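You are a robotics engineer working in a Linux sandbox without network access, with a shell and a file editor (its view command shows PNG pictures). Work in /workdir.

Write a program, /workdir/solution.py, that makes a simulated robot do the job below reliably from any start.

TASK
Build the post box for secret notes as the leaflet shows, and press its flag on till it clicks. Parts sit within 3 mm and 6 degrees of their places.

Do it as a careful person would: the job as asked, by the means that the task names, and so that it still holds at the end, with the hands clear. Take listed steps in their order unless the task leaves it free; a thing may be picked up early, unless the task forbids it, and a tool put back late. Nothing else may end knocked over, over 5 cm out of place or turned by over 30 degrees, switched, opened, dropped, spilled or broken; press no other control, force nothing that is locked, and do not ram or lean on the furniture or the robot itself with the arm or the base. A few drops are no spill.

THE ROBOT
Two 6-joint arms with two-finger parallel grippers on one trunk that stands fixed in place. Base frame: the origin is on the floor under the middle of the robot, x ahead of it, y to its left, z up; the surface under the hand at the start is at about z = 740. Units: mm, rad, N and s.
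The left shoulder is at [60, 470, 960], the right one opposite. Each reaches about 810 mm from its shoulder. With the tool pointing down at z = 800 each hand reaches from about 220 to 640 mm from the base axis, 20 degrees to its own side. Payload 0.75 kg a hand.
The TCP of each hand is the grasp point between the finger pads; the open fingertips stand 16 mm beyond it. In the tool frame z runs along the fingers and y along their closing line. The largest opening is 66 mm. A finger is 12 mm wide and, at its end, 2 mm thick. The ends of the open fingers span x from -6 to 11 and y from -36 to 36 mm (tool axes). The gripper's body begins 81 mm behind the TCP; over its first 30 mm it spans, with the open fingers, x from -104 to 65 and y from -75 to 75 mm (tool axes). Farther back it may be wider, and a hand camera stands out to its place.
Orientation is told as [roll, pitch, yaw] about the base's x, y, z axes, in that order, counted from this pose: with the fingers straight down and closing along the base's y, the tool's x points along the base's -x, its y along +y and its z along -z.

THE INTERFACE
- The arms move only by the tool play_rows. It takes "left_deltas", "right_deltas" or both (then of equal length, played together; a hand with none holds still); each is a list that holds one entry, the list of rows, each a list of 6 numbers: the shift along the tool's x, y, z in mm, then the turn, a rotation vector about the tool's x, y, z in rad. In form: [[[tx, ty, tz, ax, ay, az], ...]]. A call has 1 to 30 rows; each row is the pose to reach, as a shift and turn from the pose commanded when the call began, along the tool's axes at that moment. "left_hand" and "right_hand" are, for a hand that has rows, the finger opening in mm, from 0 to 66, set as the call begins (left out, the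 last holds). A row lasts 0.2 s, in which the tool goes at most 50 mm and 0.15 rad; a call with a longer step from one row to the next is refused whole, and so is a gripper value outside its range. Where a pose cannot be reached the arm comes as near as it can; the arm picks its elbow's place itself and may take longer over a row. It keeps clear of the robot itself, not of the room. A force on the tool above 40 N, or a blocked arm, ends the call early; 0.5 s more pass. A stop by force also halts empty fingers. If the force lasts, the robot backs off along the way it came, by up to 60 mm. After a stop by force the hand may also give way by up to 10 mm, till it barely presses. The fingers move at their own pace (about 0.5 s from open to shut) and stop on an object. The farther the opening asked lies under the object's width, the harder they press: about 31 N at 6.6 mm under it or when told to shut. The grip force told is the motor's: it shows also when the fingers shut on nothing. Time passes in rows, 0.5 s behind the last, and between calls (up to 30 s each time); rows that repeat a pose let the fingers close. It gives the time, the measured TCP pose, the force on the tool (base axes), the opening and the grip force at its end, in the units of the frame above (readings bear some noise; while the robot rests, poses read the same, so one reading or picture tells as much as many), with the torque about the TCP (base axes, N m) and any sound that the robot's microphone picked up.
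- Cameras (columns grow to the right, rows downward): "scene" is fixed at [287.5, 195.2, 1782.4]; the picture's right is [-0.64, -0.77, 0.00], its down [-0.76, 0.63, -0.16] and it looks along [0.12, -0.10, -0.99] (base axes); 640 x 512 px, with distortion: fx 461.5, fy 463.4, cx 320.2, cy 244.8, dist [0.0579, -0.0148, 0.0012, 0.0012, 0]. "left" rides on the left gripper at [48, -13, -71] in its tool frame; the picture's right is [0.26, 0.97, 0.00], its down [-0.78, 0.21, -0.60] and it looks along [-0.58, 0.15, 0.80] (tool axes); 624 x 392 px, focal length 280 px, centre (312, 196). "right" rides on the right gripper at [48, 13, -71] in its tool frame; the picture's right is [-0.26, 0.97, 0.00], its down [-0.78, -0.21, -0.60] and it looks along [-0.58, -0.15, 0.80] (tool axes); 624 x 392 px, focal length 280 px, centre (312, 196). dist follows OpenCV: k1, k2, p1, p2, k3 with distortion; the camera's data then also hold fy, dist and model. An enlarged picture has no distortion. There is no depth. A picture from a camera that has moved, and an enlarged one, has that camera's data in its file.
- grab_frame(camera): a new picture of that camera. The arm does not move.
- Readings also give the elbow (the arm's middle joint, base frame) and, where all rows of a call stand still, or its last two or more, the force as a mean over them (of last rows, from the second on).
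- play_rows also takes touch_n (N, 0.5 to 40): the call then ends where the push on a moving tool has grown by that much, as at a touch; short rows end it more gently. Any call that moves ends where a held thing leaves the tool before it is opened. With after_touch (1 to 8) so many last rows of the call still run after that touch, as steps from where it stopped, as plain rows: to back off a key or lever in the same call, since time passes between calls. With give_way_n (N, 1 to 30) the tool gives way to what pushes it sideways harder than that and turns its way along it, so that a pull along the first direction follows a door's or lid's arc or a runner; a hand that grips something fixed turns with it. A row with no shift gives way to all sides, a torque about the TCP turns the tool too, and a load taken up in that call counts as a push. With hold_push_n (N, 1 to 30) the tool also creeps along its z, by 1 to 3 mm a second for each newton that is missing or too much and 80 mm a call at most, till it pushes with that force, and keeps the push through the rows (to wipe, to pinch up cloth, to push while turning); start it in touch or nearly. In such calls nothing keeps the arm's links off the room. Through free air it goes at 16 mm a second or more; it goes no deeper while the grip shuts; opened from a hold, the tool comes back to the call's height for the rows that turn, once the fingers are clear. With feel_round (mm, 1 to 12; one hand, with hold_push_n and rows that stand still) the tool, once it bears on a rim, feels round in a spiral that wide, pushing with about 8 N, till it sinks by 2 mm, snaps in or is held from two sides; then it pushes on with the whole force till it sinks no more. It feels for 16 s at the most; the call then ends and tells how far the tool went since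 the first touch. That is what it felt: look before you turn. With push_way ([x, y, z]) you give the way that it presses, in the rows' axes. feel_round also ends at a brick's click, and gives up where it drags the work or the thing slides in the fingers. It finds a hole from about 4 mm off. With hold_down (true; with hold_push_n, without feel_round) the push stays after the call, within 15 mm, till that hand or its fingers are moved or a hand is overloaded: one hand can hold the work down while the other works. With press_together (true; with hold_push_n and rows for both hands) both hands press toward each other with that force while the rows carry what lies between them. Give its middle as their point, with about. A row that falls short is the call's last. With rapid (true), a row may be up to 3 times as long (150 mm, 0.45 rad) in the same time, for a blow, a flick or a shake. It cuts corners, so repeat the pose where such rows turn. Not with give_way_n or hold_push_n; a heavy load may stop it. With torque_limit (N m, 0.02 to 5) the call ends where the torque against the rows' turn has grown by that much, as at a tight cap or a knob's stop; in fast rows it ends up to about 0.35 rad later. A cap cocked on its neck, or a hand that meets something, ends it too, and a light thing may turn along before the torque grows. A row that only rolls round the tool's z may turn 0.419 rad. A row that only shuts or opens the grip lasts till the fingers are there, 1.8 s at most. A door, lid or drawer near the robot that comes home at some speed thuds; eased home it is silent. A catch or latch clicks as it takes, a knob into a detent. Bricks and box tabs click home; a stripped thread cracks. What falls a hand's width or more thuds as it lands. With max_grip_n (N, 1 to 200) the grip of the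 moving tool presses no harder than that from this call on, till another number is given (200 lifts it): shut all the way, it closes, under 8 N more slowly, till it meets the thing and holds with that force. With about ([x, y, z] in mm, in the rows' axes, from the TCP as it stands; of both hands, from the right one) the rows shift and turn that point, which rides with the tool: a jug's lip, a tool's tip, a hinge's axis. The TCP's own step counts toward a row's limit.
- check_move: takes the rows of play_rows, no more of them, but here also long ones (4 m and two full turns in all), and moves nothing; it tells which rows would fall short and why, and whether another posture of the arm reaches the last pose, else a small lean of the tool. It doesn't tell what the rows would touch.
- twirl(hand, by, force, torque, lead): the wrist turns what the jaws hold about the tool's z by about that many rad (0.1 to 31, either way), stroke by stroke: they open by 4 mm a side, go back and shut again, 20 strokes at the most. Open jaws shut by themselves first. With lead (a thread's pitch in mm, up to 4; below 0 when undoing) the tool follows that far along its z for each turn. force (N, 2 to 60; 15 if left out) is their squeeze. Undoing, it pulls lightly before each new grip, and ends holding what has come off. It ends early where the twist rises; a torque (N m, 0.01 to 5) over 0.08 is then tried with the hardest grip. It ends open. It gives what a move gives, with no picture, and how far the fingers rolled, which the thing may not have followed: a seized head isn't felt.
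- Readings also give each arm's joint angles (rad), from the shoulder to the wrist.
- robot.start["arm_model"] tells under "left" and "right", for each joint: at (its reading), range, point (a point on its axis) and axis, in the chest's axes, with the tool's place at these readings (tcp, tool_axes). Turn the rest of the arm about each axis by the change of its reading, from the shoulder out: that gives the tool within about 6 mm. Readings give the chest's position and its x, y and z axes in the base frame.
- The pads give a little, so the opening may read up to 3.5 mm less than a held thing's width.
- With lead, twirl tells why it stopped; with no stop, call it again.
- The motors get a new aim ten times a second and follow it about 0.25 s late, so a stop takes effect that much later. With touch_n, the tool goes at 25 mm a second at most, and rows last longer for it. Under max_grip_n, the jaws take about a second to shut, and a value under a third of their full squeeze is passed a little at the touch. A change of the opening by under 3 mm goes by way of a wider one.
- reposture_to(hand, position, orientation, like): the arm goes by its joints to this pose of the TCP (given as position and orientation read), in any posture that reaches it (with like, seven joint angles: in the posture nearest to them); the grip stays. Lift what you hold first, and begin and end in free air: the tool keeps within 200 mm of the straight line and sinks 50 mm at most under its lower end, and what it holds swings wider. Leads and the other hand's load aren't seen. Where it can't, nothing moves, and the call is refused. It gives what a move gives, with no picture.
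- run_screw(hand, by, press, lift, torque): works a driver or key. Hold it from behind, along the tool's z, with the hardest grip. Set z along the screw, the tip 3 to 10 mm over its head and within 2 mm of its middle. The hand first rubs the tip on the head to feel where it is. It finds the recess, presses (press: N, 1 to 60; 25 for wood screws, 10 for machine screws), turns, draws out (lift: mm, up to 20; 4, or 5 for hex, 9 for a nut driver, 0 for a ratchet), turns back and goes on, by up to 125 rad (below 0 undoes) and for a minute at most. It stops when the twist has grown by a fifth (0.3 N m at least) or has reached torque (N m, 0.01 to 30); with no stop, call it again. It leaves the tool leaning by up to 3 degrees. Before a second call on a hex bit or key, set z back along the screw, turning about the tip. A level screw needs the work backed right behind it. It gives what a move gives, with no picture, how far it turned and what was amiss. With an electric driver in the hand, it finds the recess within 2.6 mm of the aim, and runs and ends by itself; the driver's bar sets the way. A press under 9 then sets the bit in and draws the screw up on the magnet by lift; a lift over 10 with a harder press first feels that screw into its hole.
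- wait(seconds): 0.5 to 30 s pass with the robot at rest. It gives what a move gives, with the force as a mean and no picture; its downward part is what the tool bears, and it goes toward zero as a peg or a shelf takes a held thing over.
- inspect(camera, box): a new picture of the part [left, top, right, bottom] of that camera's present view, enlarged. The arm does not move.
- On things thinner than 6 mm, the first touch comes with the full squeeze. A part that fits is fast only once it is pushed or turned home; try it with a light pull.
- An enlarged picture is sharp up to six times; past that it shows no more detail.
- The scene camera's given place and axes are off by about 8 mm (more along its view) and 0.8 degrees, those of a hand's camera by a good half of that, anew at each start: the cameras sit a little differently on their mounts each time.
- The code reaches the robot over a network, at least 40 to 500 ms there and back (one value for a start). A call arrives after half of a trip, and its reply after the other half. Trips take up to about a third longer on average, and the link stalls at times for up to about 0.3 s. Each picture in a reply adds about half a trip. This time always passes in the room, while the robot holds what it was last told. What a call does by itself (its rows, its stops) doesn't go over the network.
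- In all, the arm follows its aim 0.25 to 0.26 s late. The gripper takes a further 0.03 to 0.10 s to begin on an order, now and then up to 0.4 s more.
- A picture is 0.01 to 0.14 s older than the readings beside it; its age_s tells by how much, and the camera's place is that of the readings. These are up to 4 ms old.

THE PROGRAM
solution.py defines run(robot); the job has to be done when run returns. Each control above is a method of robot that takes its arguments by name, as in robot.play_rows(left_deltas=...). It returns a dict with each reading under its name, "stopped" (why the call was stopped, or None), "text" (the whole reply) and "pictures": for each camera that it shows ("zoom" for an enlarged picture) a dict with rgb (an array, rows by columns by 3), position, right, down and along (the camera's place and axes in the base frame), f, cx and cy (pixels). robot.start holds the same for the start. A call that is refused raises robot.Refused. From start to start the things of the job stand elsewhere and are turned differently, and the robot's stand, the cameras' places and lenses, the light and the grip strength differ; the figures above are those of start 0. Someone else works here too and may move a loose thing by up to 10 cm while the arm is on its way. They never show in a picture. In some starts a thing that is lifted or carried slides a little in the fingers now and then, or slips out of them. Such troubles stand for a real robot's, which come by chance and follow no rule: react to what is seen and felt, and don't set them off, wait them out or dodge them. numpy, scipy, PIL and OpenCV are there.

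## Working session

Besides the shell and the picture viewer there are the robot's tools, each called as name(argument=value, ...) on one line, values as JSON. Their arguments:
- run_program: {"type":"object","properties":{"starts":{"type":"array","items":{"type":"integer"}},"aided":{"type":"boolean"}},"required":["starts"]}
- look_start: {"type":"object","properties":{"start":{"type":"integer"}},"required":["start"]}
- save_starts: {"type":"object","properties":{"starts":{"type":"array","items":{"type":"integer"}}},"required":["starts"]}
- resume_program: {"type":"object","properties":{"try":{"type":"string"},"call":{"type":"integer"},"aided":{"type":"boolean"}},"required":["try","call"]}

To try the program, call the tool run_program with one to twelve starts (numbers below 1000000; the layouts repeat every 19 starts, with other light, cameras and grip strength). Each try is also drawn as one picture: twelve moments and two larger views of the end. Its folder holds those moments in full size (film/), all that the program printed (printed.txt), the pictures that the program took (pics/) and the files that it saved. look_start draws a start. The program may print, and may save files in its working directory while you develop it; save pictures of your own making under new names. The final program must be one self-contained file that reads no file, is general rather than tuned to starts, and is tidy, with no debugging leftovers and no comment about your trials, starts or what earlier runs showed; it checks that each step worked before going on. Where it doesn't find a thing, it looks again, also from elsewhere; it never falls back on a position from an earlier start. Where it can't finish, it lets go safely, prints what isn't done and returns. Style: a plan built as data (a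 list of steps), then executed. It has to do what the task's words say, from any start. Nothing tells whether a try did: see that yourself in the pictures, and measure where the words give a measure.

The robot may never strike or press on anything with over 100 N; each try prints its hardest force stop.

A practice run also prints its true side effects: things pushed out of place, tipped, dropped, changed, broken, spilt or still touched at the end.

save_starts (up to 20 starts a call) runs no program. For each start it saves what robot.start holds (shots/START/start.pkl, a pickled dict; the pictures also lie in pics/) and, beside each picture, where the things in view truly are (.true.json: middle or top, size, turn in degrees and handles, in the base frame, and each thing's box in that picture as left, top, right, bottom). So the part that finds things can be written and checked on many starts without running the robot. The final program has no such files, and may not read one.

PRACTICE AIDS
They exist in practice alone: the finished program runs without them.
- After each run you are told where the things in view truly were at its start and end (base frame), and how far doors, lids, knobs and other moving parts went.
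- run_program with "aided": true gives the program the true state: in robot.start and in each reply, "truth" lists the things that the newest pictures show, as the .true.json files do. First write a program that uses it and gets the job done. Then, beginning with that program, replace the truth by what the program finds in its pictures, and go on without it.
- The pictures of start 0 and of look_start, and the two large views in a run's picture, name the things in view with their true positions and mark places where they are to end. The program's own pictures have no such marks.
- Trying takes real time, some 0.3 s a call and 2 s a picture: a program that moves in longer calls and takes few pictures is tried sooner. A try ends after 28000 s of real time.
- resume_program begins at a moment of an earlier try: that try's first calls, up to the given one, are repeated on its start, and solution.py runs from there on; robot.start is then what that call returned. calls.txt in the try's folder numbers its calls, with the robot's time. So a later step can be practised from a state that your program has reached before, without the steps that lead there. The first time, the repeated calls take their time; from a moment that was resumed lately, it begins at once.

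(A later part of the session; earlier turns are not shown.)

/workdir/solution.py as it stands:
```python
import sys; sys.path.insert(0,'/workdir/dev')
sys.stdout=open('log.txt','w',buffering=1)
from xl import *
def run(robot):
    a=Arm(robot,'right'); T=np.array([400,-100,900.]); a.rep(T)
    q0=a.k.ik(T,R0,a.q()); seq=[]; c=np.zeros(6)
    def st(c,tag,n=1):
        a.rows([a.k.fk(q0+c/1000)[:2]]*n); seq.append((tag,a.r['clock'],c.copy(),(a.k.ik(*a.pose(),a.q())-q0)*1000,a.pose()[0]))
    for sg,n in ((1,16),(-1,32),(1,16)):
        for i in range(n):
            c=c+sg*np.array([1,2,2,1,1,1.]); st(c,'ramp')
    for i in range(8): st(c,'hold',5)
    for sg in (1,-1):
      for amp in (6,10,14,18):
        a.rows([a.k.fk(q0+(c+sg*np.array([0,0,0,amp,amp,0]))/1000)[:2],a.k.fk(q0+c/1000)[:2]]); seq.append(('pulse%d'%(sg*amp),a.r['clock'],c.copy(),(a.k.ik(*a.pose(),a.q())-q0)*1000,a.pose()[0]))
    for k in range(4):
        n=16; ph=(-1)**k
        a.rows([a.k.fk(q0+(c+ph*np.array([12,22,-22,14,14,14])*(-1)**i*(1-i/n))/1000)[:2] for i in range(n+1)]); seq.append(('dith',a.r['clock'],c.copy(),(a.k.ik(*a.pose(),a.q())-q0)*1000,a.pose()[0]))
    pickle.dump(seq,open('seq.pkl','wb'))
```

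```bash
cd /workdir; ls; ls dev dev/src runs; cat dev/build.py; cat dev/src/10_geometry.py dev/src/20_shapes.py
```

```text
dev
pics
runs
shots
solution.py
start0
dev:
__pycache__
a.png
b.png
build.py
c.png
col.py
d.png
dbg.py
e.png
fing.py
fing2.py
fk1.py
fk2.py
m.py
m0.png
m1.png
m2.png
m3.png
m4.png
meas.py
meas2.py
mont.py
p.py
sol.py
src
vis.py
xl.py

dev/src:
10_geometry.py
20_shapes.py
30_vision.py

runs:
002_start1
003_start6
004_start6
005_start6
006_start6
007_start25
007_start6
008_start6
009_start6
010_start6
import glob,sys
src=''.join(open(f).read() for f in sorted(glob.glob('/workdir/dev/src/[0-9]*.py')))
open('/workdir/dev/sol.py','w').write(src)
extra=''.join('\n'+open(f).read() for f in sys.argv[1:] if f!='-')
if sys.argv[1:]!=['-']: open('/workdir/solution.py','w').write(src.rstrip('\n')+'\n'+extra)
"""Builds the note post box: base, four posts, four walls, roof and flag.

Every part is located by fitting its edges in the pictures. One hand carries a
part while the other hand's camera watches it go in. Units: mm, rad, N, s.
"""
import itertools

import cv2
import numpy as np
from numpy.linalg import inv, norm
from scipy.ndimage import gaussian_filter1d
from scipy.optimize import least_squares
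from scipy.spatial.transform import Rotation

TABLE = 740.0
UP = np.array([0.0, 0.0, 1.0])
DOWNWARD = np.diag([-1.0, 1.0, -1.0])  # tool axes at orientation [0, 0, 0]
QUARTER = np.pi / 2


class Trouble(Exception):
    """A step did not work out."""


# ---------------------------------------------------------------- geometry

def unit(v):
    v = np.asarray(v, float)
    return v / np.maximum(norm(v, axis=-1, keepdims=True), 1e-12)


def skew(v):
    return np.array([[0, -v[2], v[1]], [v[2], 0, -v[0]], [-v[1], v[0], 0.0]])


def turn(vector):
    """The rotation matrix of a rotation vector."""
    angle = max(float(np.sqrt(np.dot(vector, vector))), 1e-12)
    k = skew(np.asarray(vector) / angle)
    return np.eye(3) + np.sin(angle) * k + (1 - np.cos(angle)) * k @ k


def rotvec(rotation):
    return Rotation.from_matrix(rotation).as_rotvec()


def pose(position=(0, 0, 0), rotation=np.eye(3)):
    result = np.eye(4)
    result[:3, :3], result[:3, 3] = rotation, position
    return result


def upright(x, y, yaw, z=TABLE):
    return pose((x, y, z), turn(UP * yaw))


def yaw_of(frame):
    return np.arctan2(frame[1, 0] - frame[0, 1], frame[0, 0] + frame[1, 1])


def tilt_of(frame):
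    return np.arccos(np.clip(frame[2, 2], -1, 1))


def wrap(angle, period=2 * np.pi):
    return (angle + period / 2) % period - period / 2


def apply(frame, points):
    return np.asarray(points, float) @ frame[:3, :3].T + frame[:3, 3]


def shifted(frame, offset):
    return pose(frame[:3, 3] + offset, frame[:3, :3])


def nudged(frame, twist):
    """The frame moved by a shift and a turn about its own origin, in base axes."""
    return pose(frame[:3, 3] + twist[:3], turn(twist[3:]) @ frame[:3, :3])


def difference(frame, other):
    """The twist that takes the other frame to this one."""
    return np.r_[frame[:3, 3] - other[:3, 3], rotvec(frame[:3, :3] @ other[:3, :3].T)]


def about(point, vector):
    """A turn about a point."""
    rotation = turn(vector)
    return pose(point - rotation @ point, rotation)


def rectangle(half_x, half_y, x=0.0, y=0.0):
    return [(x - half_x, y - half_y), (x + half_x, y - half_y),
            (x + half_x, y + half_y), (x - half_x, y + half_y)]


def grid(*axes):
    return np.array(list(itertools.product(*axes)), float)


# ---------------------------------------------------------------- the parts

WOOD, RED, BLUE, YELLOW, WHITE, BLACK, GREEN = range(7)
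ON_EDGE = np.array([[0, 0, 1.0], [1, 0, 0], [0, 1, 0]])  # stands a drawn outline up in the y-z plane


class Shape:
    """Sample points on a part's edges, and the boxes that fill it."""

    def __init__(self, colour):
        self.colour = colour
        self.samples, self.boxes, self.edges = [], [], 0

    def edge(self, start, end, face_a, face_b, radius=0.0, colour=None):
        """An edge between two faces; with no faces, one flank of a cylinder."""
        start, end = np.array(start, float), np.array(end, float)
        length = norm(end - start)
        margin = min(1.5 / length, 0.35)
        for share in np.linspace(margin, 1 - margin, int(np.clip(length / 3, 2, 20))):
            self.samples.append(np.r_[start + (end - start) * share, (end - start) / length, face_a, face_b,
                                      radius, self.colour if colour is None else colour, self.edges])
        self.edges += 1

    def prism(self, outline, low, high, radius=0.0, axes=np.eye(3), ends=(-1, 1), sides=True, colour=None):
        corners = np.c_[np.array(outline, float), np.zeros(len(outline))]
        along = unit(np.roll(corners, -1, 0) - corners)
        outward = np.cross(along, UP)
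        for i, j in zip(range(len(corners)), np.roll(range(len(corners)), -1)):
            edges = [(corners[i] + UP * z, corners[j] + UP * z, UP * end, outward[i])
                     for end, z in ((-1, low), (1, high)) if end in ends]
            if sides and np.cross(along[i], along[j])[2] > 0:
                edges.append((corners[j] + UP * low, corners[j] + UP * high, outward[i], outward[j]))
            for edge in edges:
                self.edge(*(np.array(edge) @ axes.T), radius, colour)

    def cylinder(self, size, low, high, radius, ends=(-1, 1), colour=None):
        colour = self.colour if colour is None else colour
        count = 28 if size > 5 else 12
        for end in ends:
            for i in range(count):
                out = turn(UP * 2 * np.pi * i / count)[:, 0]
                self.samples.append(np.r_[out * size + UP * (high if end > 0 else low), np.cross(UP, out),
                                          UP * end, out, radius, colour, self.edges + 4 * i // count])
            self.edges += 4
        for flank in (-size, size):
            self.edge(UP * low, UP * high, 0 * UP, 0 * UP, flank, colour)
        for x, y in ((0.92, 0.38), (0.71, 0.71), (0.38, 0.92)):
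            self.box((-x * size, -y * size, low), (x * size, y * size, high))

    def box(self, low, high):
        self.boxes.append((low, high))

    def finish(self):
        table = np.array(self.samples)
        self.points, self.tangents, self.face_a, self.face_b = (table[:, i:i + 3] for i in (0, 3, 6, 9))
        self.radii, self.colours, self.edge_of = table[:, 12], table[:, 13].astype(int), table[:, 14].astype(int)
        self.boxes = np.array(self.boxes, float).reshape(-1, 2, 3)
        low, high = self.points.min(0), self.points.max(0)
        self.corners = grid(*zip(low, high))
        self.middle = (low + high) / 2
        return self

    def outline(self, eye):
        """The edge points as seen from the eye: place, whether it shows, whether
        it is a silhouette, and the direction away from the part."""
        sight = unit(eye - self.points)
        a, b = (self.face_a * sight).sum(1), (self.face_b * sight).sum(1)
        flank = ~self.face_a.any(1)
        bisector = self.face_a + self.face_b
        away = unit(np.cross(self.tangents, sight))
        away *= np.sign(np.where(flank, self.radii, (away * bisector).sum(1)))[:, None]
        silhouette = flank | (a * b < 0)
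        core = self.points - bisector * (self.radii / (1 + (self.face_a * self.face_b).sum(1)))[:, None]
        points = core + np.abs(self.radii)[:, None] * np.where(silhouette[:, None], away, unit(bisector))
        shows = (flank | (np.maximum(a, b) > 0.08)) & ~self.hides(points, eye, -0.45)
        return points, shows, silhouette, away

    def hides(self, points, eye, margin):
        """Which of the points this shape covers from the eye."""
        rays = (eye - points)[:, None]
        rays = np.where(np.abs(rays) < 1e-9, 1e-9, rays)
        near = (self.boxes[:, 0] - margin - points[:, None]) / rays
        far = (self.boxes[:, 1] + margin - points[:, None]) / rays
        enter, leave = np.minimum(near, far).max(2), np.maximum(near, far).min(2)
        return ((enter < leave) & (leave * norm(rays, axis=2) > 1.5) & (enter < 1)).any(1)

    def distance(self, points):
        """How far each point is from the solid."""
        beyond = np.maximum(self.boxes[:, 0] - points[:, None], points[:, None] - self.boxes[:, 1])
        return norm(np.maximum(beyond, 0), axis=2).min(1)


# Each part's origin is the middle of its underside.
BASE_TOP, SOCKET_FLOOR, SOCKET_PLACE, SOCKET_HALF = 20.0, 6.0, 42.0, 10.3
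POST_HEIGHT, WALL_HEIGHT, PLUG_HEIGHT, KNOB_TOP, PEG_TOP = 90.0, 75.0, 6.0, 41.0, 50.0
RACK_SLOTS = ((-57.0, RED), (-19.0, BLUE), (19.0, YELLOW), (57.0, BLUE))


def base_shape():
    shape = Shape(WOOD)
    shape.prism(rectangle(62, 62), 0, BASE_TOP)
    inner, outer = SOCKET_PLACE - SOCKET_HALF, SOCKET_PLACE + SOCKET_HALF
    for x, y in rectangle(SOCKET_PLACE, SOCKET_PLACE):
        shape.prism(rectangle(SOCKET_HALF, SOCKET_HALF, x, y)[::-1], SOCKET_FLOOR, BASE_TOP, ends=(1,), sides=False)
    for low, high in ((-62, -outer), (-inner, inner), (outer, 62)):
        shape.box((low, -62, 0), (high, 62, BASE_TOP))
        shape.box((-62, low, 0), (62, high, BASE_TOP))
    return shape.finish()


def post_shape():
    """A post with its grooves facing +x and +y."""
    shape, g = Shape(WOOD), 2.3
    shape.prism([(-10, -10), (10, -10), (10, -g), (5, -g), (5, g), (10, g), (10, 10), (g, 10), (g, 5), (-g, 5),
                 (-g, 10), (-10, 10)], 0, POST_HEIGHT, 0.9)
    for low, high in (((-10, -10), (10, -g)), ((-10, -10), (-g, 10)), ((-10, -10), (5, 5)), ((g, g), (10, 10))):
        shape.box((*low, 0), (*high, POST_HEIGHT))
    return shape.finish()


def wall_shape(colour):
    """A wall in the y-z plane; the slotted one shows its envelope toward -x."""
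    shape, w, h, c = Shape(colour), 36.5, WALL_HEIGHT, 3.0
    shape.prism([(c - w, 0), (w - c, 0), (w, c), (w, h - c), (w - c, h), (c - w, h), (-w, h - c), (-w, c)],
                -2, 2, 0.2, ON_EDGE, sides=False)
    shape.box((-2, -w, c), (2, w, h - c))
    shape.box((-2, c - w, 0), (2, w - c, h))
    return shape.finish()


def rack_shape():
    shape = Shape(WHITE)
    shape.prism(rectangle(75, 48), 0, 18)
    shape.box((-75, -48, 0), (75, 48, 18))
    return shape.finish()


def roof_shape():
    shape, a, b = Shape(RED), 39.0, 31.0
    shape.prism(rectangle(58, 58), PLUG_HEIGHT, PLUG_HEIGHT + 4, 0.8)
    shape.box((-58, -58, PLUG_HEIGHT), (58, 58, PLUG_HEIGHT + 4))
    for half, top in ((45, 14), (32, 18), (18, 22)):
        shape.box((-half, -half, PLUG_HEIGHT), (half, half, top))
    shape.box((-a, -b, 0), (a, b, PLUG_HEIGHT))
    shape.box((-b, -a, 0), (b, a, PLUG_HEIGHT))
    shape.cylinder(11, 24, KNOB_TOP, 0.8, colour=WOOD)
    shape.cylinder(3, KNOB_TOP, PEG_TOP, 1.0, ends=(1,), colour=WOOD)
    return shape.finish()


def flag_shape():
    """The flag with its pennant toward +y."""
    shape = Shape(WHITE)
    shape.cylinder(9, 0, 16, 0.8)
    shape.cylinder(2, 16, 55, 0, ends=())
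    shape.prism([(2, 40), (26, 48), (2, 56)], -0.5, 0.5, 0, ON_EDGE, sides=False, colour=YELLOW)
    shape.box((-0.5, 0, 44), (0.5, 14, 52))
    return shape.finish()


FINGERTIP = np.array([(8.5, 7.5, 1.0), (5.5, 0.5, 16.0), (-4.5, 0.0, 16.0), (-9.5, 1.0, 1.0)])


def finger_shape(opening):
    """The outline of both fingertips as the hand's own camera sees it, in tool axes."""
    shape = Shape(BLACK)
    for side in (-1, 1):
        corners = (FINGERTIP + (0, opening / 2, 0)) * (1, side, 1)
        inside = corners.mean(0) + (0, 3 * side, -5)
        for start, end in zip(corners, corners[1:]):
            sight = unit(np.array([48, 0, -71]) - start)
            away = unit(np.cross(end - start, sight))
            away *= np.sign(away @ (start - inside))
            for offset in (0.0, 0.5):
                shape.edge(start + unit(end - start) * offset, end, unit(away + sight), unit(away - sight))
    return shape.finish()


SHAPES = {"base": base_shape(), "post": post_shape(), "rack": rack_shape(), "roof": roof_shape(),
          "flag": flag_shape(), "red wall": wall_shape(RED), "blue wall": wall_shape(BLUE),
          "yellow wall": wall_shape(YELLOW)}


class Body:
    """Something with a pose in the base frame: a part or a camera."""

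    def __init__(self, kind, frame, shape=None):
        self.kind, self.frame = kind, frame
        self.shape = shape or SHAPES.get(kind)
        self.seat = None  # once built in: its pose on the base

    @property
    def position(self):
        return self.frame[:3, 3]

    @property
    def middle(self):
        return apply(self.frame, self.shape.middle)

    @property
    def corners(self):
        return apply(self.frame, self.shape.corners)
```

```bash
cd /workdir; cat dev/src/30_vision.py; cat dev/dbg.py
```

```text
# ---------------------------------------------------------------- seeing

def chroma(rgb):
    logs = np.log(rgb + 8.0)
    return logs[..., 0] - logs[..., 1], logs[..., 2] - logs[..., 1]


def colour_cast(rgb):
    """How a camera tints its pictures, judged by the green table."""
    a, b = chroma(rgb.astype(np.float32))
    table = (a < -0.07) & (b < -0.05) & (a + b < -0.2) & (rgb[..., 1] > 60)
    if table.mean() < 0.03:
        return np.array([0.01, -0.06])
    return np.array([np.median(a[table]) + 0.22, np.median(b[table]) + 0.15])


class View:
    """A picture without distortion, and the camera that took it."""

    def __init__(self, picture, camera, cast):
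        self.camera, self.f = camera, picture["f"]
        self.centre = np.array([picture["cx"], picture["cy"]]) - 0.5
        self.rgb = picture["rgb"].astype(np.float32)
        self.size = np.array(self.rgb.shape[1::-1])
        smooth = cv2.GaussianBlur(self.rgb, (0, 0), 0.8)
        a, b = chroma(smooth)
        a, b, light = a - cast[0], b - cast[1], smooth.max(2)
        hue, strength = np.degrees(np.arctan2(-b, a)), np.hypot(a, b)
        robot = (light < 24) | ((light < 62) & (strength < 0.27))
        self.masks = np.array([
            (hue > 28) & (hue < 108) & (strength > 0.14) & ~robot,
            (np.abs(hue) < 28) & (strength > 0.3) & ~robot,
            (hue > -165) & (hue < -60) & (strength > 0.15) & ~robot,
            (hue > 66) & (hue < 112) & (strength > 0.42) & ~robot,
            (strength < 0.2) & (light > 62),
            robot,
            ((hue > 112) | (hue < -165)) & (strength > 0.12) & ~robot])
        thick = cv2.morphologyEx(robot.astype(np.uint8), cv2.MORPH_OPEN, np.ones((5, 5), np.uint8))
        self.covered = cv2.dilate(thick, np.ones((7, 7), np.uint8)) > 0
        self.edge_maps = {}

    def project(self, points):
        local = apply(inv(self.camera.frame), points)
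        return local[..., :2] / np.maximum(local[..., 2:], 1.0) * self.f + self.centre

    def ray(self, pixels):
        flat = (np.asarray(pixels, float) - self.centre) / self.f
        return unit(np.concatenate([flat, np.ones_like(flat[..., :1])], -1)) @ self.camera.frame[:3, :3].T

    def at_height(self, pixels, z):
        ray = self.ray(pixels)
        return self.camera.position + ray * (z - self.camera.position[2]) / np.minimum(ray[..., 2:], -1e-3)

    def scale(self, point):
        """Pixels to the millimetre at a point."""
        return self.f / max(apply(inv(self.camera.frame), point)[2], 1.0)

    def inside(self, pixels, margin=3):
        return ((pixels > margin) & (pixels < self.size - 1 - margin)).all(-1)

    def index(self, pixels):
        whole = np.clip(np.round(pixels), 0, self.size - 1).astype(int)
        return whole[..., 1], whole[..., 0]

    def sample(self, pixels):
        pixels = pixels.astype(np.float32)
        return cv2.remap(self.rgb, pixels[..., 0], pixels[..., 1], cv2.INTER_LINEAR, borderMode=cv2.BORDER_REPLICATE)

    def edge_map(self, colour, step):
        """For eight directions, how much each spot of the picture shrunk by step
        looks like an edge beside this colour."""
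        if (colour, step) not in self.edge_maps:
            def shrink(image):
                return cv2.resize(image.astype(np.float32), None, fx=1 / step, fy=1 / step,
                                  interpolation=cv2.INTER_AREA)
            logs = cv2.GaussianBlur(np.log(shrink(self.rgb) + 25), (0, 0), 1.1)
            gx, gy = cv2.Sobel(logs, -1, 1, 0) / 8, cv2.Sobel(logs, -1, 0, 1) / 8
            near = cv2.dilate(shrink(self.masks[colour]), np.ones((3, 3), np.uint8))
            unknown = (shrink(self.covered) > 0.5) & (colour != BLACK)
            maps = []
            for angle in np.arange(8) * np.pi / 8:
                c, s = np.cos(angle), np.sin(angle)
                across, along = norm(gx * c + gy * s, axis=2), norm(gy * c - gx * s, axis=2)
                maps.append(np.where(unknown, 0.3, near * (0.15 + 0.85 * np.clip((across - along) / 0.07, 0, 1))))
            self.edge_maps[colour, step] = np.array(maps, np.float32)
        return self.edge_maps[colour, step]


class Contour:
    """The edge points of a body that should show in a view."""

    def __init__(self, view, body, others=(), frame=None):
        frame = body.frame if frame is None else frame
        shape, eye = body.shape, view.camera.position
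        points, shows, silhouette, away = shape.outline(apply(inv(frame), eye))
        world = apply(frame, points)
        for other in others:
            if other is not body and shows.any():
                back = inv(other.frame)
                shows[shows] = ~other.shape.hides(apply(back, world[shows]), apply(back, eye), 0.3)
        pixels = view.project(world)
        along = view.project(apply(frame, points + 0.1 * shape.tangents)) - pixels
        shows &= norm(along, axis=1) > 0.02 * view.scale(world.mean(0))
        normals = unit(along[:, ::-1] * (1, -1))
        normals *= np.where(((view.project(apply(frame, points + 0.1 * away)) - pixels) * normals).sum(1) < 0,
                            -1, 1)[:, None]
        self.points, self.pixels, self.normals = points[shows], pixels[shows], normals[shows]
        self.silhouette, self.colours, self.edges = silhouette[shows], shape.colours[shows], shape.edge_of[shows]


class Match:
    """Where the picture's edges lie beside a body's contour, within reach pixels."""

    def __init__(self, view, body, others, reach):
        self.view, self.body = view, body
        contour = Contour(view, body, others)
        free = view.inside(contour.pixels)
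        if body.shape.colour != BLACK:
            free &= ~view.covered[view.index(contour.pixels)]
        self.expected = int(free.sum())
        pixels, normals = contour.pixels[free], contour.normals[free]
        offsets, found = self.search(pixels, normals, contour.colours[free], contour.silhouette[free], reach)
        self.points, self.normals = contour.points[free][found], normals[found]
        self.targets = (pixels + offsets[:, None] * normals)[found]
        self.offsets, self.edges = offsets[found], contour.edges[free][found]
        self.scale = view.scale(body.middle)

    def search(self, pixels, normals, colours, silhouette, reach):
        view, rows = self.view, np.arange(len(pixels))
        if not len(pixels):
            return np.zeros(0), np.zeros(0, bool)
        steps = np.arange(-np.ceil(reach) - 4, np.ceil(reach) + 4.1, 0.5)
        line = pixels[:, None] + steps[None, :, None] * normals[:, None]
        along = (normals[:, ::-1] * (1, -1))[:, None]
        profile = sum(view.sample(line + k * along) for k in (-1.5, -0.5, 0.5, 1.5)) / 4
        slope = 2 * norm(gaussian_filter1d(profile, 1.6, axis=1, order=1), axis=2)
        contrast = slope / (gaussian_filter1d(profile.mean(2), 2.5, axis=1) + 25)
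        own = view.masks[(colours[:, None], *view.index(line))]
        inner = np.roll(own, 3, 1) | np.roll(own, 5, 1)
        outer = np.roll(own, -3, 1) | np.roll(own, -5, 1)
        peak = (slope >= np.roll(slope, 1, 1)) & (slope > np.roll(slope, -1, 1)) & (np.abs(steps) <= reach)
        peak &= (inner | (outer & ~silhouette[:, None])) & (contrast > 0.022)
        if self.body.shape.colour != BLACK:
            peak &= ~view.covered[view.index(line)]
        merit = peak * np.minimum(contrast, 0.25) ** 0.7 * np.exp(-(steps / reach) ** 2)
        best = np.clip(merit.argmax(1), 1, len(steps) - 2)
        a, b, c = slope[rows, best - 1], slope[rows, best], slope[rows, best + 1]
        fraction = np.clip(0.5 * (a - c) / np.minimum(a - 2 * b + c, -1e-9), -0.5, 0.5)
        return steps[best] + 0.5 * fraction, merit[rows, best] > 0

    @property
    def agreeing(self):
        return int((np.abs(self.offsets) < 0.7 + 0.15 * self.scale).sum())


class Prior:
    """What is known of a body's pose beforehand: in the base frame, or on an anchor body.
    The spreads of shift and turn are along the body's own axes."""

    def __init__(self, body, shift, twist, anchor=None, frame=None):
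        self.body, self.anchor = body, anchor
        self.frame = frame if frame is not None else inv(anchor.frame) @ body.frame if anchor else body.frame
        self.spread = np.r_[np.ones(3) * shift, np.ones(3) * twist]


def standing(body, shift=20.0, twist=0.3):
    """The prior of a thing that stands on the table."""
    return Prior(body, (shift, shift, 0.1), (0.001, 0.001, twist),
                 frame=upright(*body.position[:2], yaw_of(body.frame)))


class Fit:
    """Moves the bodies and cameras that have priors till the bodies' edges lie on the pictures' edges."""

    def __init__(self, views, bodies, priors, others=(), reaches=(6, 4, 3, 2, 2)):
        self.free = list(dict.fromkeys(prior.body for prior in priors))
        others = list(dict.fromkeys([*bodies, *others]))
        for reach in reaches:
            self.matches = [Match(view, body, others, reach) for view in views for body in bodies]
            for _ in range(2):
                self.step(priors, reach)
        self.matches = [Match(view, body, others, 3) for view in views for body in bodies]

    def columns(self, body):
        start = 6 * self.free.index(body)
        return slice(start, start + 6)

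    def step(self, priors, reach):
        size = 6 * len(self.free)
        blocks, errors = [], []
        for match in self.matches:
            view, body = match.view, match.body
            world = apply(body.frame, match.points)
            local = apply(inv(view.camera.frame), world)
            error = ((view.project(world) - match.targets) * match.normals).sum(1)
            slope = np.c_[match.normals, -(match.normals * local[:, :2]).sum(1) / local[:, 2]]
            slope = (slope * view.f / local[:, 2:]) @ view.camera.frame[:3, :3].T
            block = np.zeros((len(error), size))
            for mover, sign in ((body, 1), (view.camera, -1)):
                if mover in self.free:
                    block[:, self.columns(mover)] = sign * np.c_[slope, np.cross(world - mover.position, slope)]
            noise = 0.5 + 0.15 * match.scale
            weight = 1 / noise / np.sqrt(1 + (error / max(0.3 * reach, 0.4 * noise)) ** 2) ** 1.5
            blocks.append(block * weight[:, None])
            errors.append(error * weight)
        for prior in priors:
            wanted = prior.anchor.frame @ prior.frame if prior.anchor else prior.frame
            weight = np.kron(np.eye(2), wanted[:3, :3].T) / prior.spread[:, None]
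            block = np.zeros((6, size))
            block[:, self.columns(prior.body)] = weight
            if prior.anchor in self.free:
                carry = np.eye(6)
                carry[:3, 3:] = -skew(wanted[:3, 3] - prior.anchor.position)
                block[:, self.columns(prior.anchor)] = -weight @ carry
            blocks.append(block)
            errors.append(weight @ difference(prior.body.frame, wanted))
        system = np.vstack(blocks)
        self.covariance = inv(system.T @ system)
        change = -self.covariance @ system.T @ np.concatenate(errors)
        for body in self.free:
            body.frame = nudged(body.frame, change[self.columns(body)])

    def support(self, body=None, camera=None):
        """The share of the expected edge points that the pictures bear out."""
        chosen = [m for m in self.matches if body in (None, m.body) and camera in (None, m.view.camera)]
        return sum(m.agreeing for m in chosen) / (sum(m.expected for m in chosen) + 8)


def slide(view, contours, reach):
    """The shift in pixels, up to reach, that lays contours best on the picture's edges, and its merit."""
    step = int(np.clip(round(reach / 22), 1, 4))
    span = int(reach / step) + 1
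    total, count = np.zeros((2 * span + 1, 2 * span + 1), np.float32), 0
    for contour in contours:
        directions = np.round(np.arctan2(contour.normals[:, 1], contour.normals[:, 0]) * 8 / np.pi).astype(int) % 8
        spots = np.round((contour.pixels + 0.5) / step - 0.5).astype(int)
        for (x, y), direction, colour in zip(spots, directions, contour.colours):
            layer = view.edge_map(colour, step)[direction]
            left, top = max(x - span, 0), max(y - span, 0)
            right, bottom = min(x + span + 1, layer.shape[1]), min(y + span + 1, layer.shape[0])
            if left < right and top < bottom:
                total[top - y + span:bottom - y + span, left - x + span:right - x + span] += \
                    layer[top:bottom, left:right] - 0.3
                count += 1
    offsets = np.arange(-span, span + 1)
    total = total / max(count, 20) - 0.04 * (offsets[:, None] ** 2 + offsets ** 2) / span ** 2
    y, x = np.unravel_index(total.argmax(), total.shape)
    return np.array([offsets[x], offsets[y]]) * step, float(total[y, x])


def aim_camera(view, bodies, others, reach, rolls=(0.0,), ranges=(0.0,)):
    """Turns the view's camera so that the bodies fall on their pictures, up to reach mm away."""
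    camera, first = view.camera, view.camera.frame
    middle = np.mean([body.middle for body in bodies], 0)
    sight, best = middle - camera.position, None
    for roll, farther in itertools.product(rolls, ranges):
        camera.frame = nudged(first, np.r_[-sight * farther, unit(sight) * roll])
        shift, merit = slide(view, [Contour(view, body, others) for body in bodies], reach * view.scale(middle))
        if best is None or merit > best[0]:
            seen = view.ray(view.project(middle) + shift)
            best = merit, nudged(camera.frame, np.r_[0, 0, 0, np.cross(seen, unit(middle - camera.position))])
    camera.frame = best[1]


def place_body(view, body, others, guesses, reach, level=False):
    """Each guessed pose slid, up to reach mm, onto the body's picture; the best come first.
    With level it slides at its height, else across the line of sight."""
    ranked = []
    for guess in guesses:
        middle = apply(guess, body.shape.middle)
        shift, merit = slide(view, [Contour(view, body, others, guess)], reach * view.scale(middle))
        pixel = view.project(middle) + shift
        moved = view.at_height(pixel, middle[2]) if level else \
            view.camera.position + view.ray(pixel) * norm(middle - view.camera.position)
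        ranked.append((merit, shifted(guess, moved - middle)))
    return [frame for _, frame in sorted(ranked, key=lambda entry: -entry[0])]

import json,pickle,os,sys
np.set_printoptions(precision=2,suppress=True,linewidth=220)
def cam_of(p): return Body('camera',pose(p['position'],Rotation.from_matrix(np.array([p['right'],p['down'],p['along']]).T).as_matrix()))
def loadpic(f):
    p=json.load(open(f[:-4]+'.json')); p['rgb']=cv2.imread(f)[:,:,::-1]; return p
def overlay(view,matches,label=''):
    im=np.ascontiguousarray(view.rgb[:,:,::-1].astype(np.uint8))
    for m in matches:
        if m.view is not view: continue
        c=Contour(view,m.body,[x.body for x in matches])
        for p in c.pixels:
            if view.inside(p): cv2.circle(im,tuple(int(x) for x in np.round(p*8)),6,(255,0,255),-1,cv2.LINE_AA,3)
        if len(m.points):
            for p,o in zip(view.project(apply(m.body.frame,m.points)),m.offsets):
                if abs(o)<.7+.15*m.scale: cv2.circle(im,tuple(int(x) for x in np.round(p*8)),7,(255,255,0),-1,cv2.LINE_AA,3)
    cv2.putText(im,label,(4,im.shape[0]-6),0,.45,(0,255,255),1)
    return im
def hcat(ims):
    h=max(i.shape[0] for i in ims); return np.hstack([np.pad(i,((0,h-i.shape[0]),(0,0),(0,0))) for i in ims])
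def vcat(ims):
    w=max(i.shape[1] for i in ims); return np.vstack([np.pad(i,((0,0),(0,w-i.shape[1]),(0,0))) for i in ims])
def tile(ims,n): return vcat([hcat(ims[i:i+n]) for i in range(0,len(ims),n)])
```

```bash
cd /workdir; cat dev/xl.py; cat dev/fing2.py; cat solution.py | head -80
```

```text
import numpy as np, pickle, time
from scipy.spatial.transform import Rotation as Rot
np.set_printoptions(precision=2,suppress=True,linewidth=200)
R0=np.diag([-1.,1,-1])
def rv(v): return Rot.from_rotvec(v).as_matrix()
def lg(R): return Rot.from_matrix(R).as_rotvec()
def Rz(a): return rv([0,0,a])
def pose(r,h):
    return np.array(r[h+'_position']), Rot.from_euler('xyz',r[h+'_orientation']).as_matrix()@R0
J=[0,1,3,4,5,6]
class Kin:
    def __init__(s,start,h):
        m=start['arm_model'][h]; c=np.array(start['chest position'])
        s.at=np.array(m['at'])[J]; s.pt=np.array(m['point'])[J]+c; s.ax=np.array(m['axis'])[J]
        s.ax/=np.linalg.norm(s.ax,axis=1)[:,None]
        s.p=np.array(m['tcp'])+c; s.R=Rot.from_matrix(np.array(m['tool_axes']).T).as_matrix(); s.rng=np.array(m['range'])[J]
    def fk(s,q):
        R=np.eye(3);t=np.zeros(3);P=[];A=[]
        for i in range(6):
            P.append(R@s.pt[i]+t);A.append(R@s.ax[i])
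            Q=rv(s.ax[i]*(q[i]-s.at[i])); t=t+R@(s.pt[i]-Q@s.pt[i]); R=R@Q
        p=R@s.p+t; P=np.array(P);A=np.array(A)
        return p,R@s.R,np.vstack([np.cross(A,p-P).T,A.T])
    def ik(s,p,R,q):
        q=np.array(q,float)
        for _ in range(50):
            a,B,Jm=s.fk(q); e=np.r_[p-a,lg(R@B.T)*200]; Jm=Jm*np.array([1,1,1,200,200,200])[:,None]
            d=np.linalg.solve(Jm.T@Jm+1*np.eye(6),Jm.T@e); q+=d/max(1,np.abs(d).max()/.3)
            if np.abs(d).max()<1e-6:break
        return q
class Arm:
    def __init__(s,robot,h):
        s.rb=robot;s.h=h;s.r=robot.start;s.k=Kin(robot.start,h) if 'arm_model' in robot.start else Kin(pickle.load(open('/workdir/shots/0/start.pkl','rb')),h)
        s.cp,s.cR=pose(s.r,h); s.log=[]
    def q(s): return np.array(s.r[s.h+'_joint angles'])[J]
    def pose(s): return pose(s.r,s.h)
    def rep(s,p,R=R0):
        s.r=s.rb.reposture_to(hand=s.h,position=list(map(float,p)),orientation=list(Rot.from_matrix(R@R0.T).as_euler('xyz')))
        s.cp,s.cR=np.array(p,float),R; s.show('rep')
    def rows(s,poses,tag='',**kw):
        rows=[[float(x) for x in np.r_[s.cR.T@(p-s.cp),lg(s.cR.T@R)]] for p,R in poses]
        if 'hand' in kw: kw[s.h+'_hand']=kw.pop('hand')
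        s.r=s.rb.play_rows(**{s.h+'_deltas':[rows]},**kw)
        s.cp,s.cR=np.array(poses[-1][0],float),poses[-1][1]
        s.show(tag)
    def go(s,p,R=None,v=30,hold=0,**kw):
        R=s.cR if R is None else R; p=np.array(p,float)
        d=p-s.cp;w=lg(R@s.cR.T)
        n=int(max(1,np.ceil(np.linalg.norm(d)/v),np.ceil(np.linalg.norm(w)/0.12)))
        P=[(s.cp+d*(i+1)/n,rv(w*(i+1)/n)@s.cR) for i in range(n)]+[(p,R)]*hold
        for i in range(0,len(P),30): s.rows(P[i:i+30],**kw)
    def show(s,tag=''):
        p,R=s.pose();q=s.q();qc=s.k.ik(s.cp,s.cR,q)
        s.log.append((s.r['clock'],s.cp,s.cR,p,R,q,qc))
        print('%5.1f'%s.r['clock'],tag,s.h[0],s.cp.round(1),'e',(p-s.cp).round(1),'dq',((q-qc)*1000).round(0).astype(int),'F',s.r[s.h+'_contact_force'],'w',s.r[s.h+'_gripper_width'],s.r['stopped'] or '')
    def truth(s,name=None):
        return [t for t in s.r.get('truth',[]) if name is None or name in t['name']]
import sys; sys.path.insert(0,'/workdir/dev')
import sol; from sol import *
exec(open('/workdir/dev/dbg.py').read())
def tool(d,h): return pose(d[h+'_position'],Rotation.from_euler('xyz',d[h+'_orientation']).as_matrix()@DOWNWARD)
items=[];nom={}
for s in range(19):
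    d=pickle.load(open(f'shots/{s}/start.pkl','rb'))
    for h in ('left','right'):
        p=d['pictures'][h]; nom.setdefault(h,[]).append(inv(tool(d,h))@cam_of(p).frame); items.append(((s,h),d[h+'_gripper_width'],p))
for h in nom: nom[h]=pose(np.mean(nom[h],0)[:3,3],Rotation.from_matrix(np.array(nom[h])[:,:3,:3]).mean().as_matrix())
for f,h,w in (('004_start6/pics/046_right','right',20),('006_start6/pics/010_left','left',40),('008_start6/pics/025_right','right',40),('008_start6/pics/032_right','right',24.1),('004_start6/pics/043_right','right',66.2),('006_start6/pics/008_left','left',66.1)):
    items.append(((6,h),w,loadpic('runs/'+f+'.png')))
keys=sorted({i[0] for i in items})
for it in range(3):
    obs=[];ims=[];mm={}
    for key,w,p in items:
        cam=Body('camera',nom[key[1]].copy()); v=View(p,cam,np.array([.01,-.06])); b=Body('fingers',np.eye(4),finger_shape(w)); pr=Prior(cam,3.,.005)
        aim_camera(v,[b],[],11,(0,),(-.06,-.03,0,.03,.06))
        F=Fit([v],[b],[pr],reaches=(5,4,3,2)); m=F.matches[0]; mm[key]=difference(cam.frame,nom[key[1]])
        if it==2: print(key,w,round(F.support(),2),mm[key][:3],end=' | '); ims.append(overlay(v,F.matches)[80:260,170:460])
        if F.support()>.4: obs.append((key,w,m))
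    def f(x):
        E=x[:12].reshape(4,3); o=[]
        for key,w,m in obs:
            t=x[12:].reshape(-1,6)[keys.index(key)]; C=inv(nudged(nom[key[1]],np.r_[t[:3],t[3:]/100])); e=m.edges//2
            sg=np.where(e<3,-1,1); S=np.c_[sg*0+1,sg,sg*0+1]
            a=apply(C,(E[e%3]+[0,w/2,0])*S); b=apply(C,(E[e%3+1]+[0,w/2,0])*S); a=a[:,:2]/a[:,2:]*280.4+[311.5,195.5]; b=b[:,:2]/b[:,2:]*280.4+[311.5,195.5]
            tt=unit(b-a); o.append(((m.targets-a)*tt[:,::-1]*(1,-1)).sum(1)/.5)
        t=x[12:].reshape(-1,6)
        return np.r_[np.concatenate(o),(t[:,:3]/3).ravel(),(t[:,3:]/.4).ravel(),(E[[0,3],2]-1)*10]
    r=least_squares(f,np.r_[sol.FINGERTIP.ravel(),np.ravel([mm[k]*[1,1,1,100,100,100] for k in keys])],loss='soft_l1',max_nfev=12)
    sol.FINGERTIP[:]=r.x[:12].reshape(4,3); print('\n',len(obs),sol.FINGERTIP.round(2).tolist(),np.median(np.abs(r.fun))*.5, r.x[12:].reshape(-1,6).std(0))
cv2.imwrite('dev/a.png',tile(ims[-12:],4))
import sys; sys.path.insert(0,'/workdir/dev')
sys.stdout=open('log.txt','w',buffering=1)
from xl import *
def run(robot):
    a=Arm(robot,'right'); T=np.array([400,-100,900.]); a.rep(T)
    q0=a.k.ik(T,R0,a.q()); seq=[]; c=np.zeros(6)
    def st(c,tag,n=1):
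        a.rows([a.k.fk(q0+c/1000)[:2]]*n); seq.append((tag,a.r['clock'],c.copy(),(a.k.ik(*a.pose(),a.q())-q0)*1000,a.pose()[0]))
    for sg,n in ((1,16),(-1,32),(1,16)):
        for i in range(n):
            c=c+sg*np.array([1,2,2,1,1,1.]); st(c,'ramp')
    for i in range(8): st(c,'hold',5)
    for sg in (1,-1):
      for amp in (6,10,14,18):
        a.rows([a.k.fk(q0+(c+sg*np.array([0,0,0,amp,amp,0]))/1000)[:2],a.k.fk(q0+c/1000)[:2]]); seq.append(('pulse%d'%(sg*amp),a.r['clock'],c.copy(),(a.k.ik(*a.pose(),a.q())-q0)*1000,a.pose()[0]))
    for k in range(4):
        n=16; ph=(-1)**k
        a.rows([a.k.fk(q0+(c+ph*np.array([12,22,-22,14,14,14])*(-1)**i*(1-i/n))/1000)[:2] for i in range(n+1)]); seq.append(('dith',a.r['clock'],c.copy(),(a.k.ik(*a.pose(),a.q())-q0)*1000,a.pose()[0]))
    pickle.dump(seq,open('seq.pkl','wb'))
```

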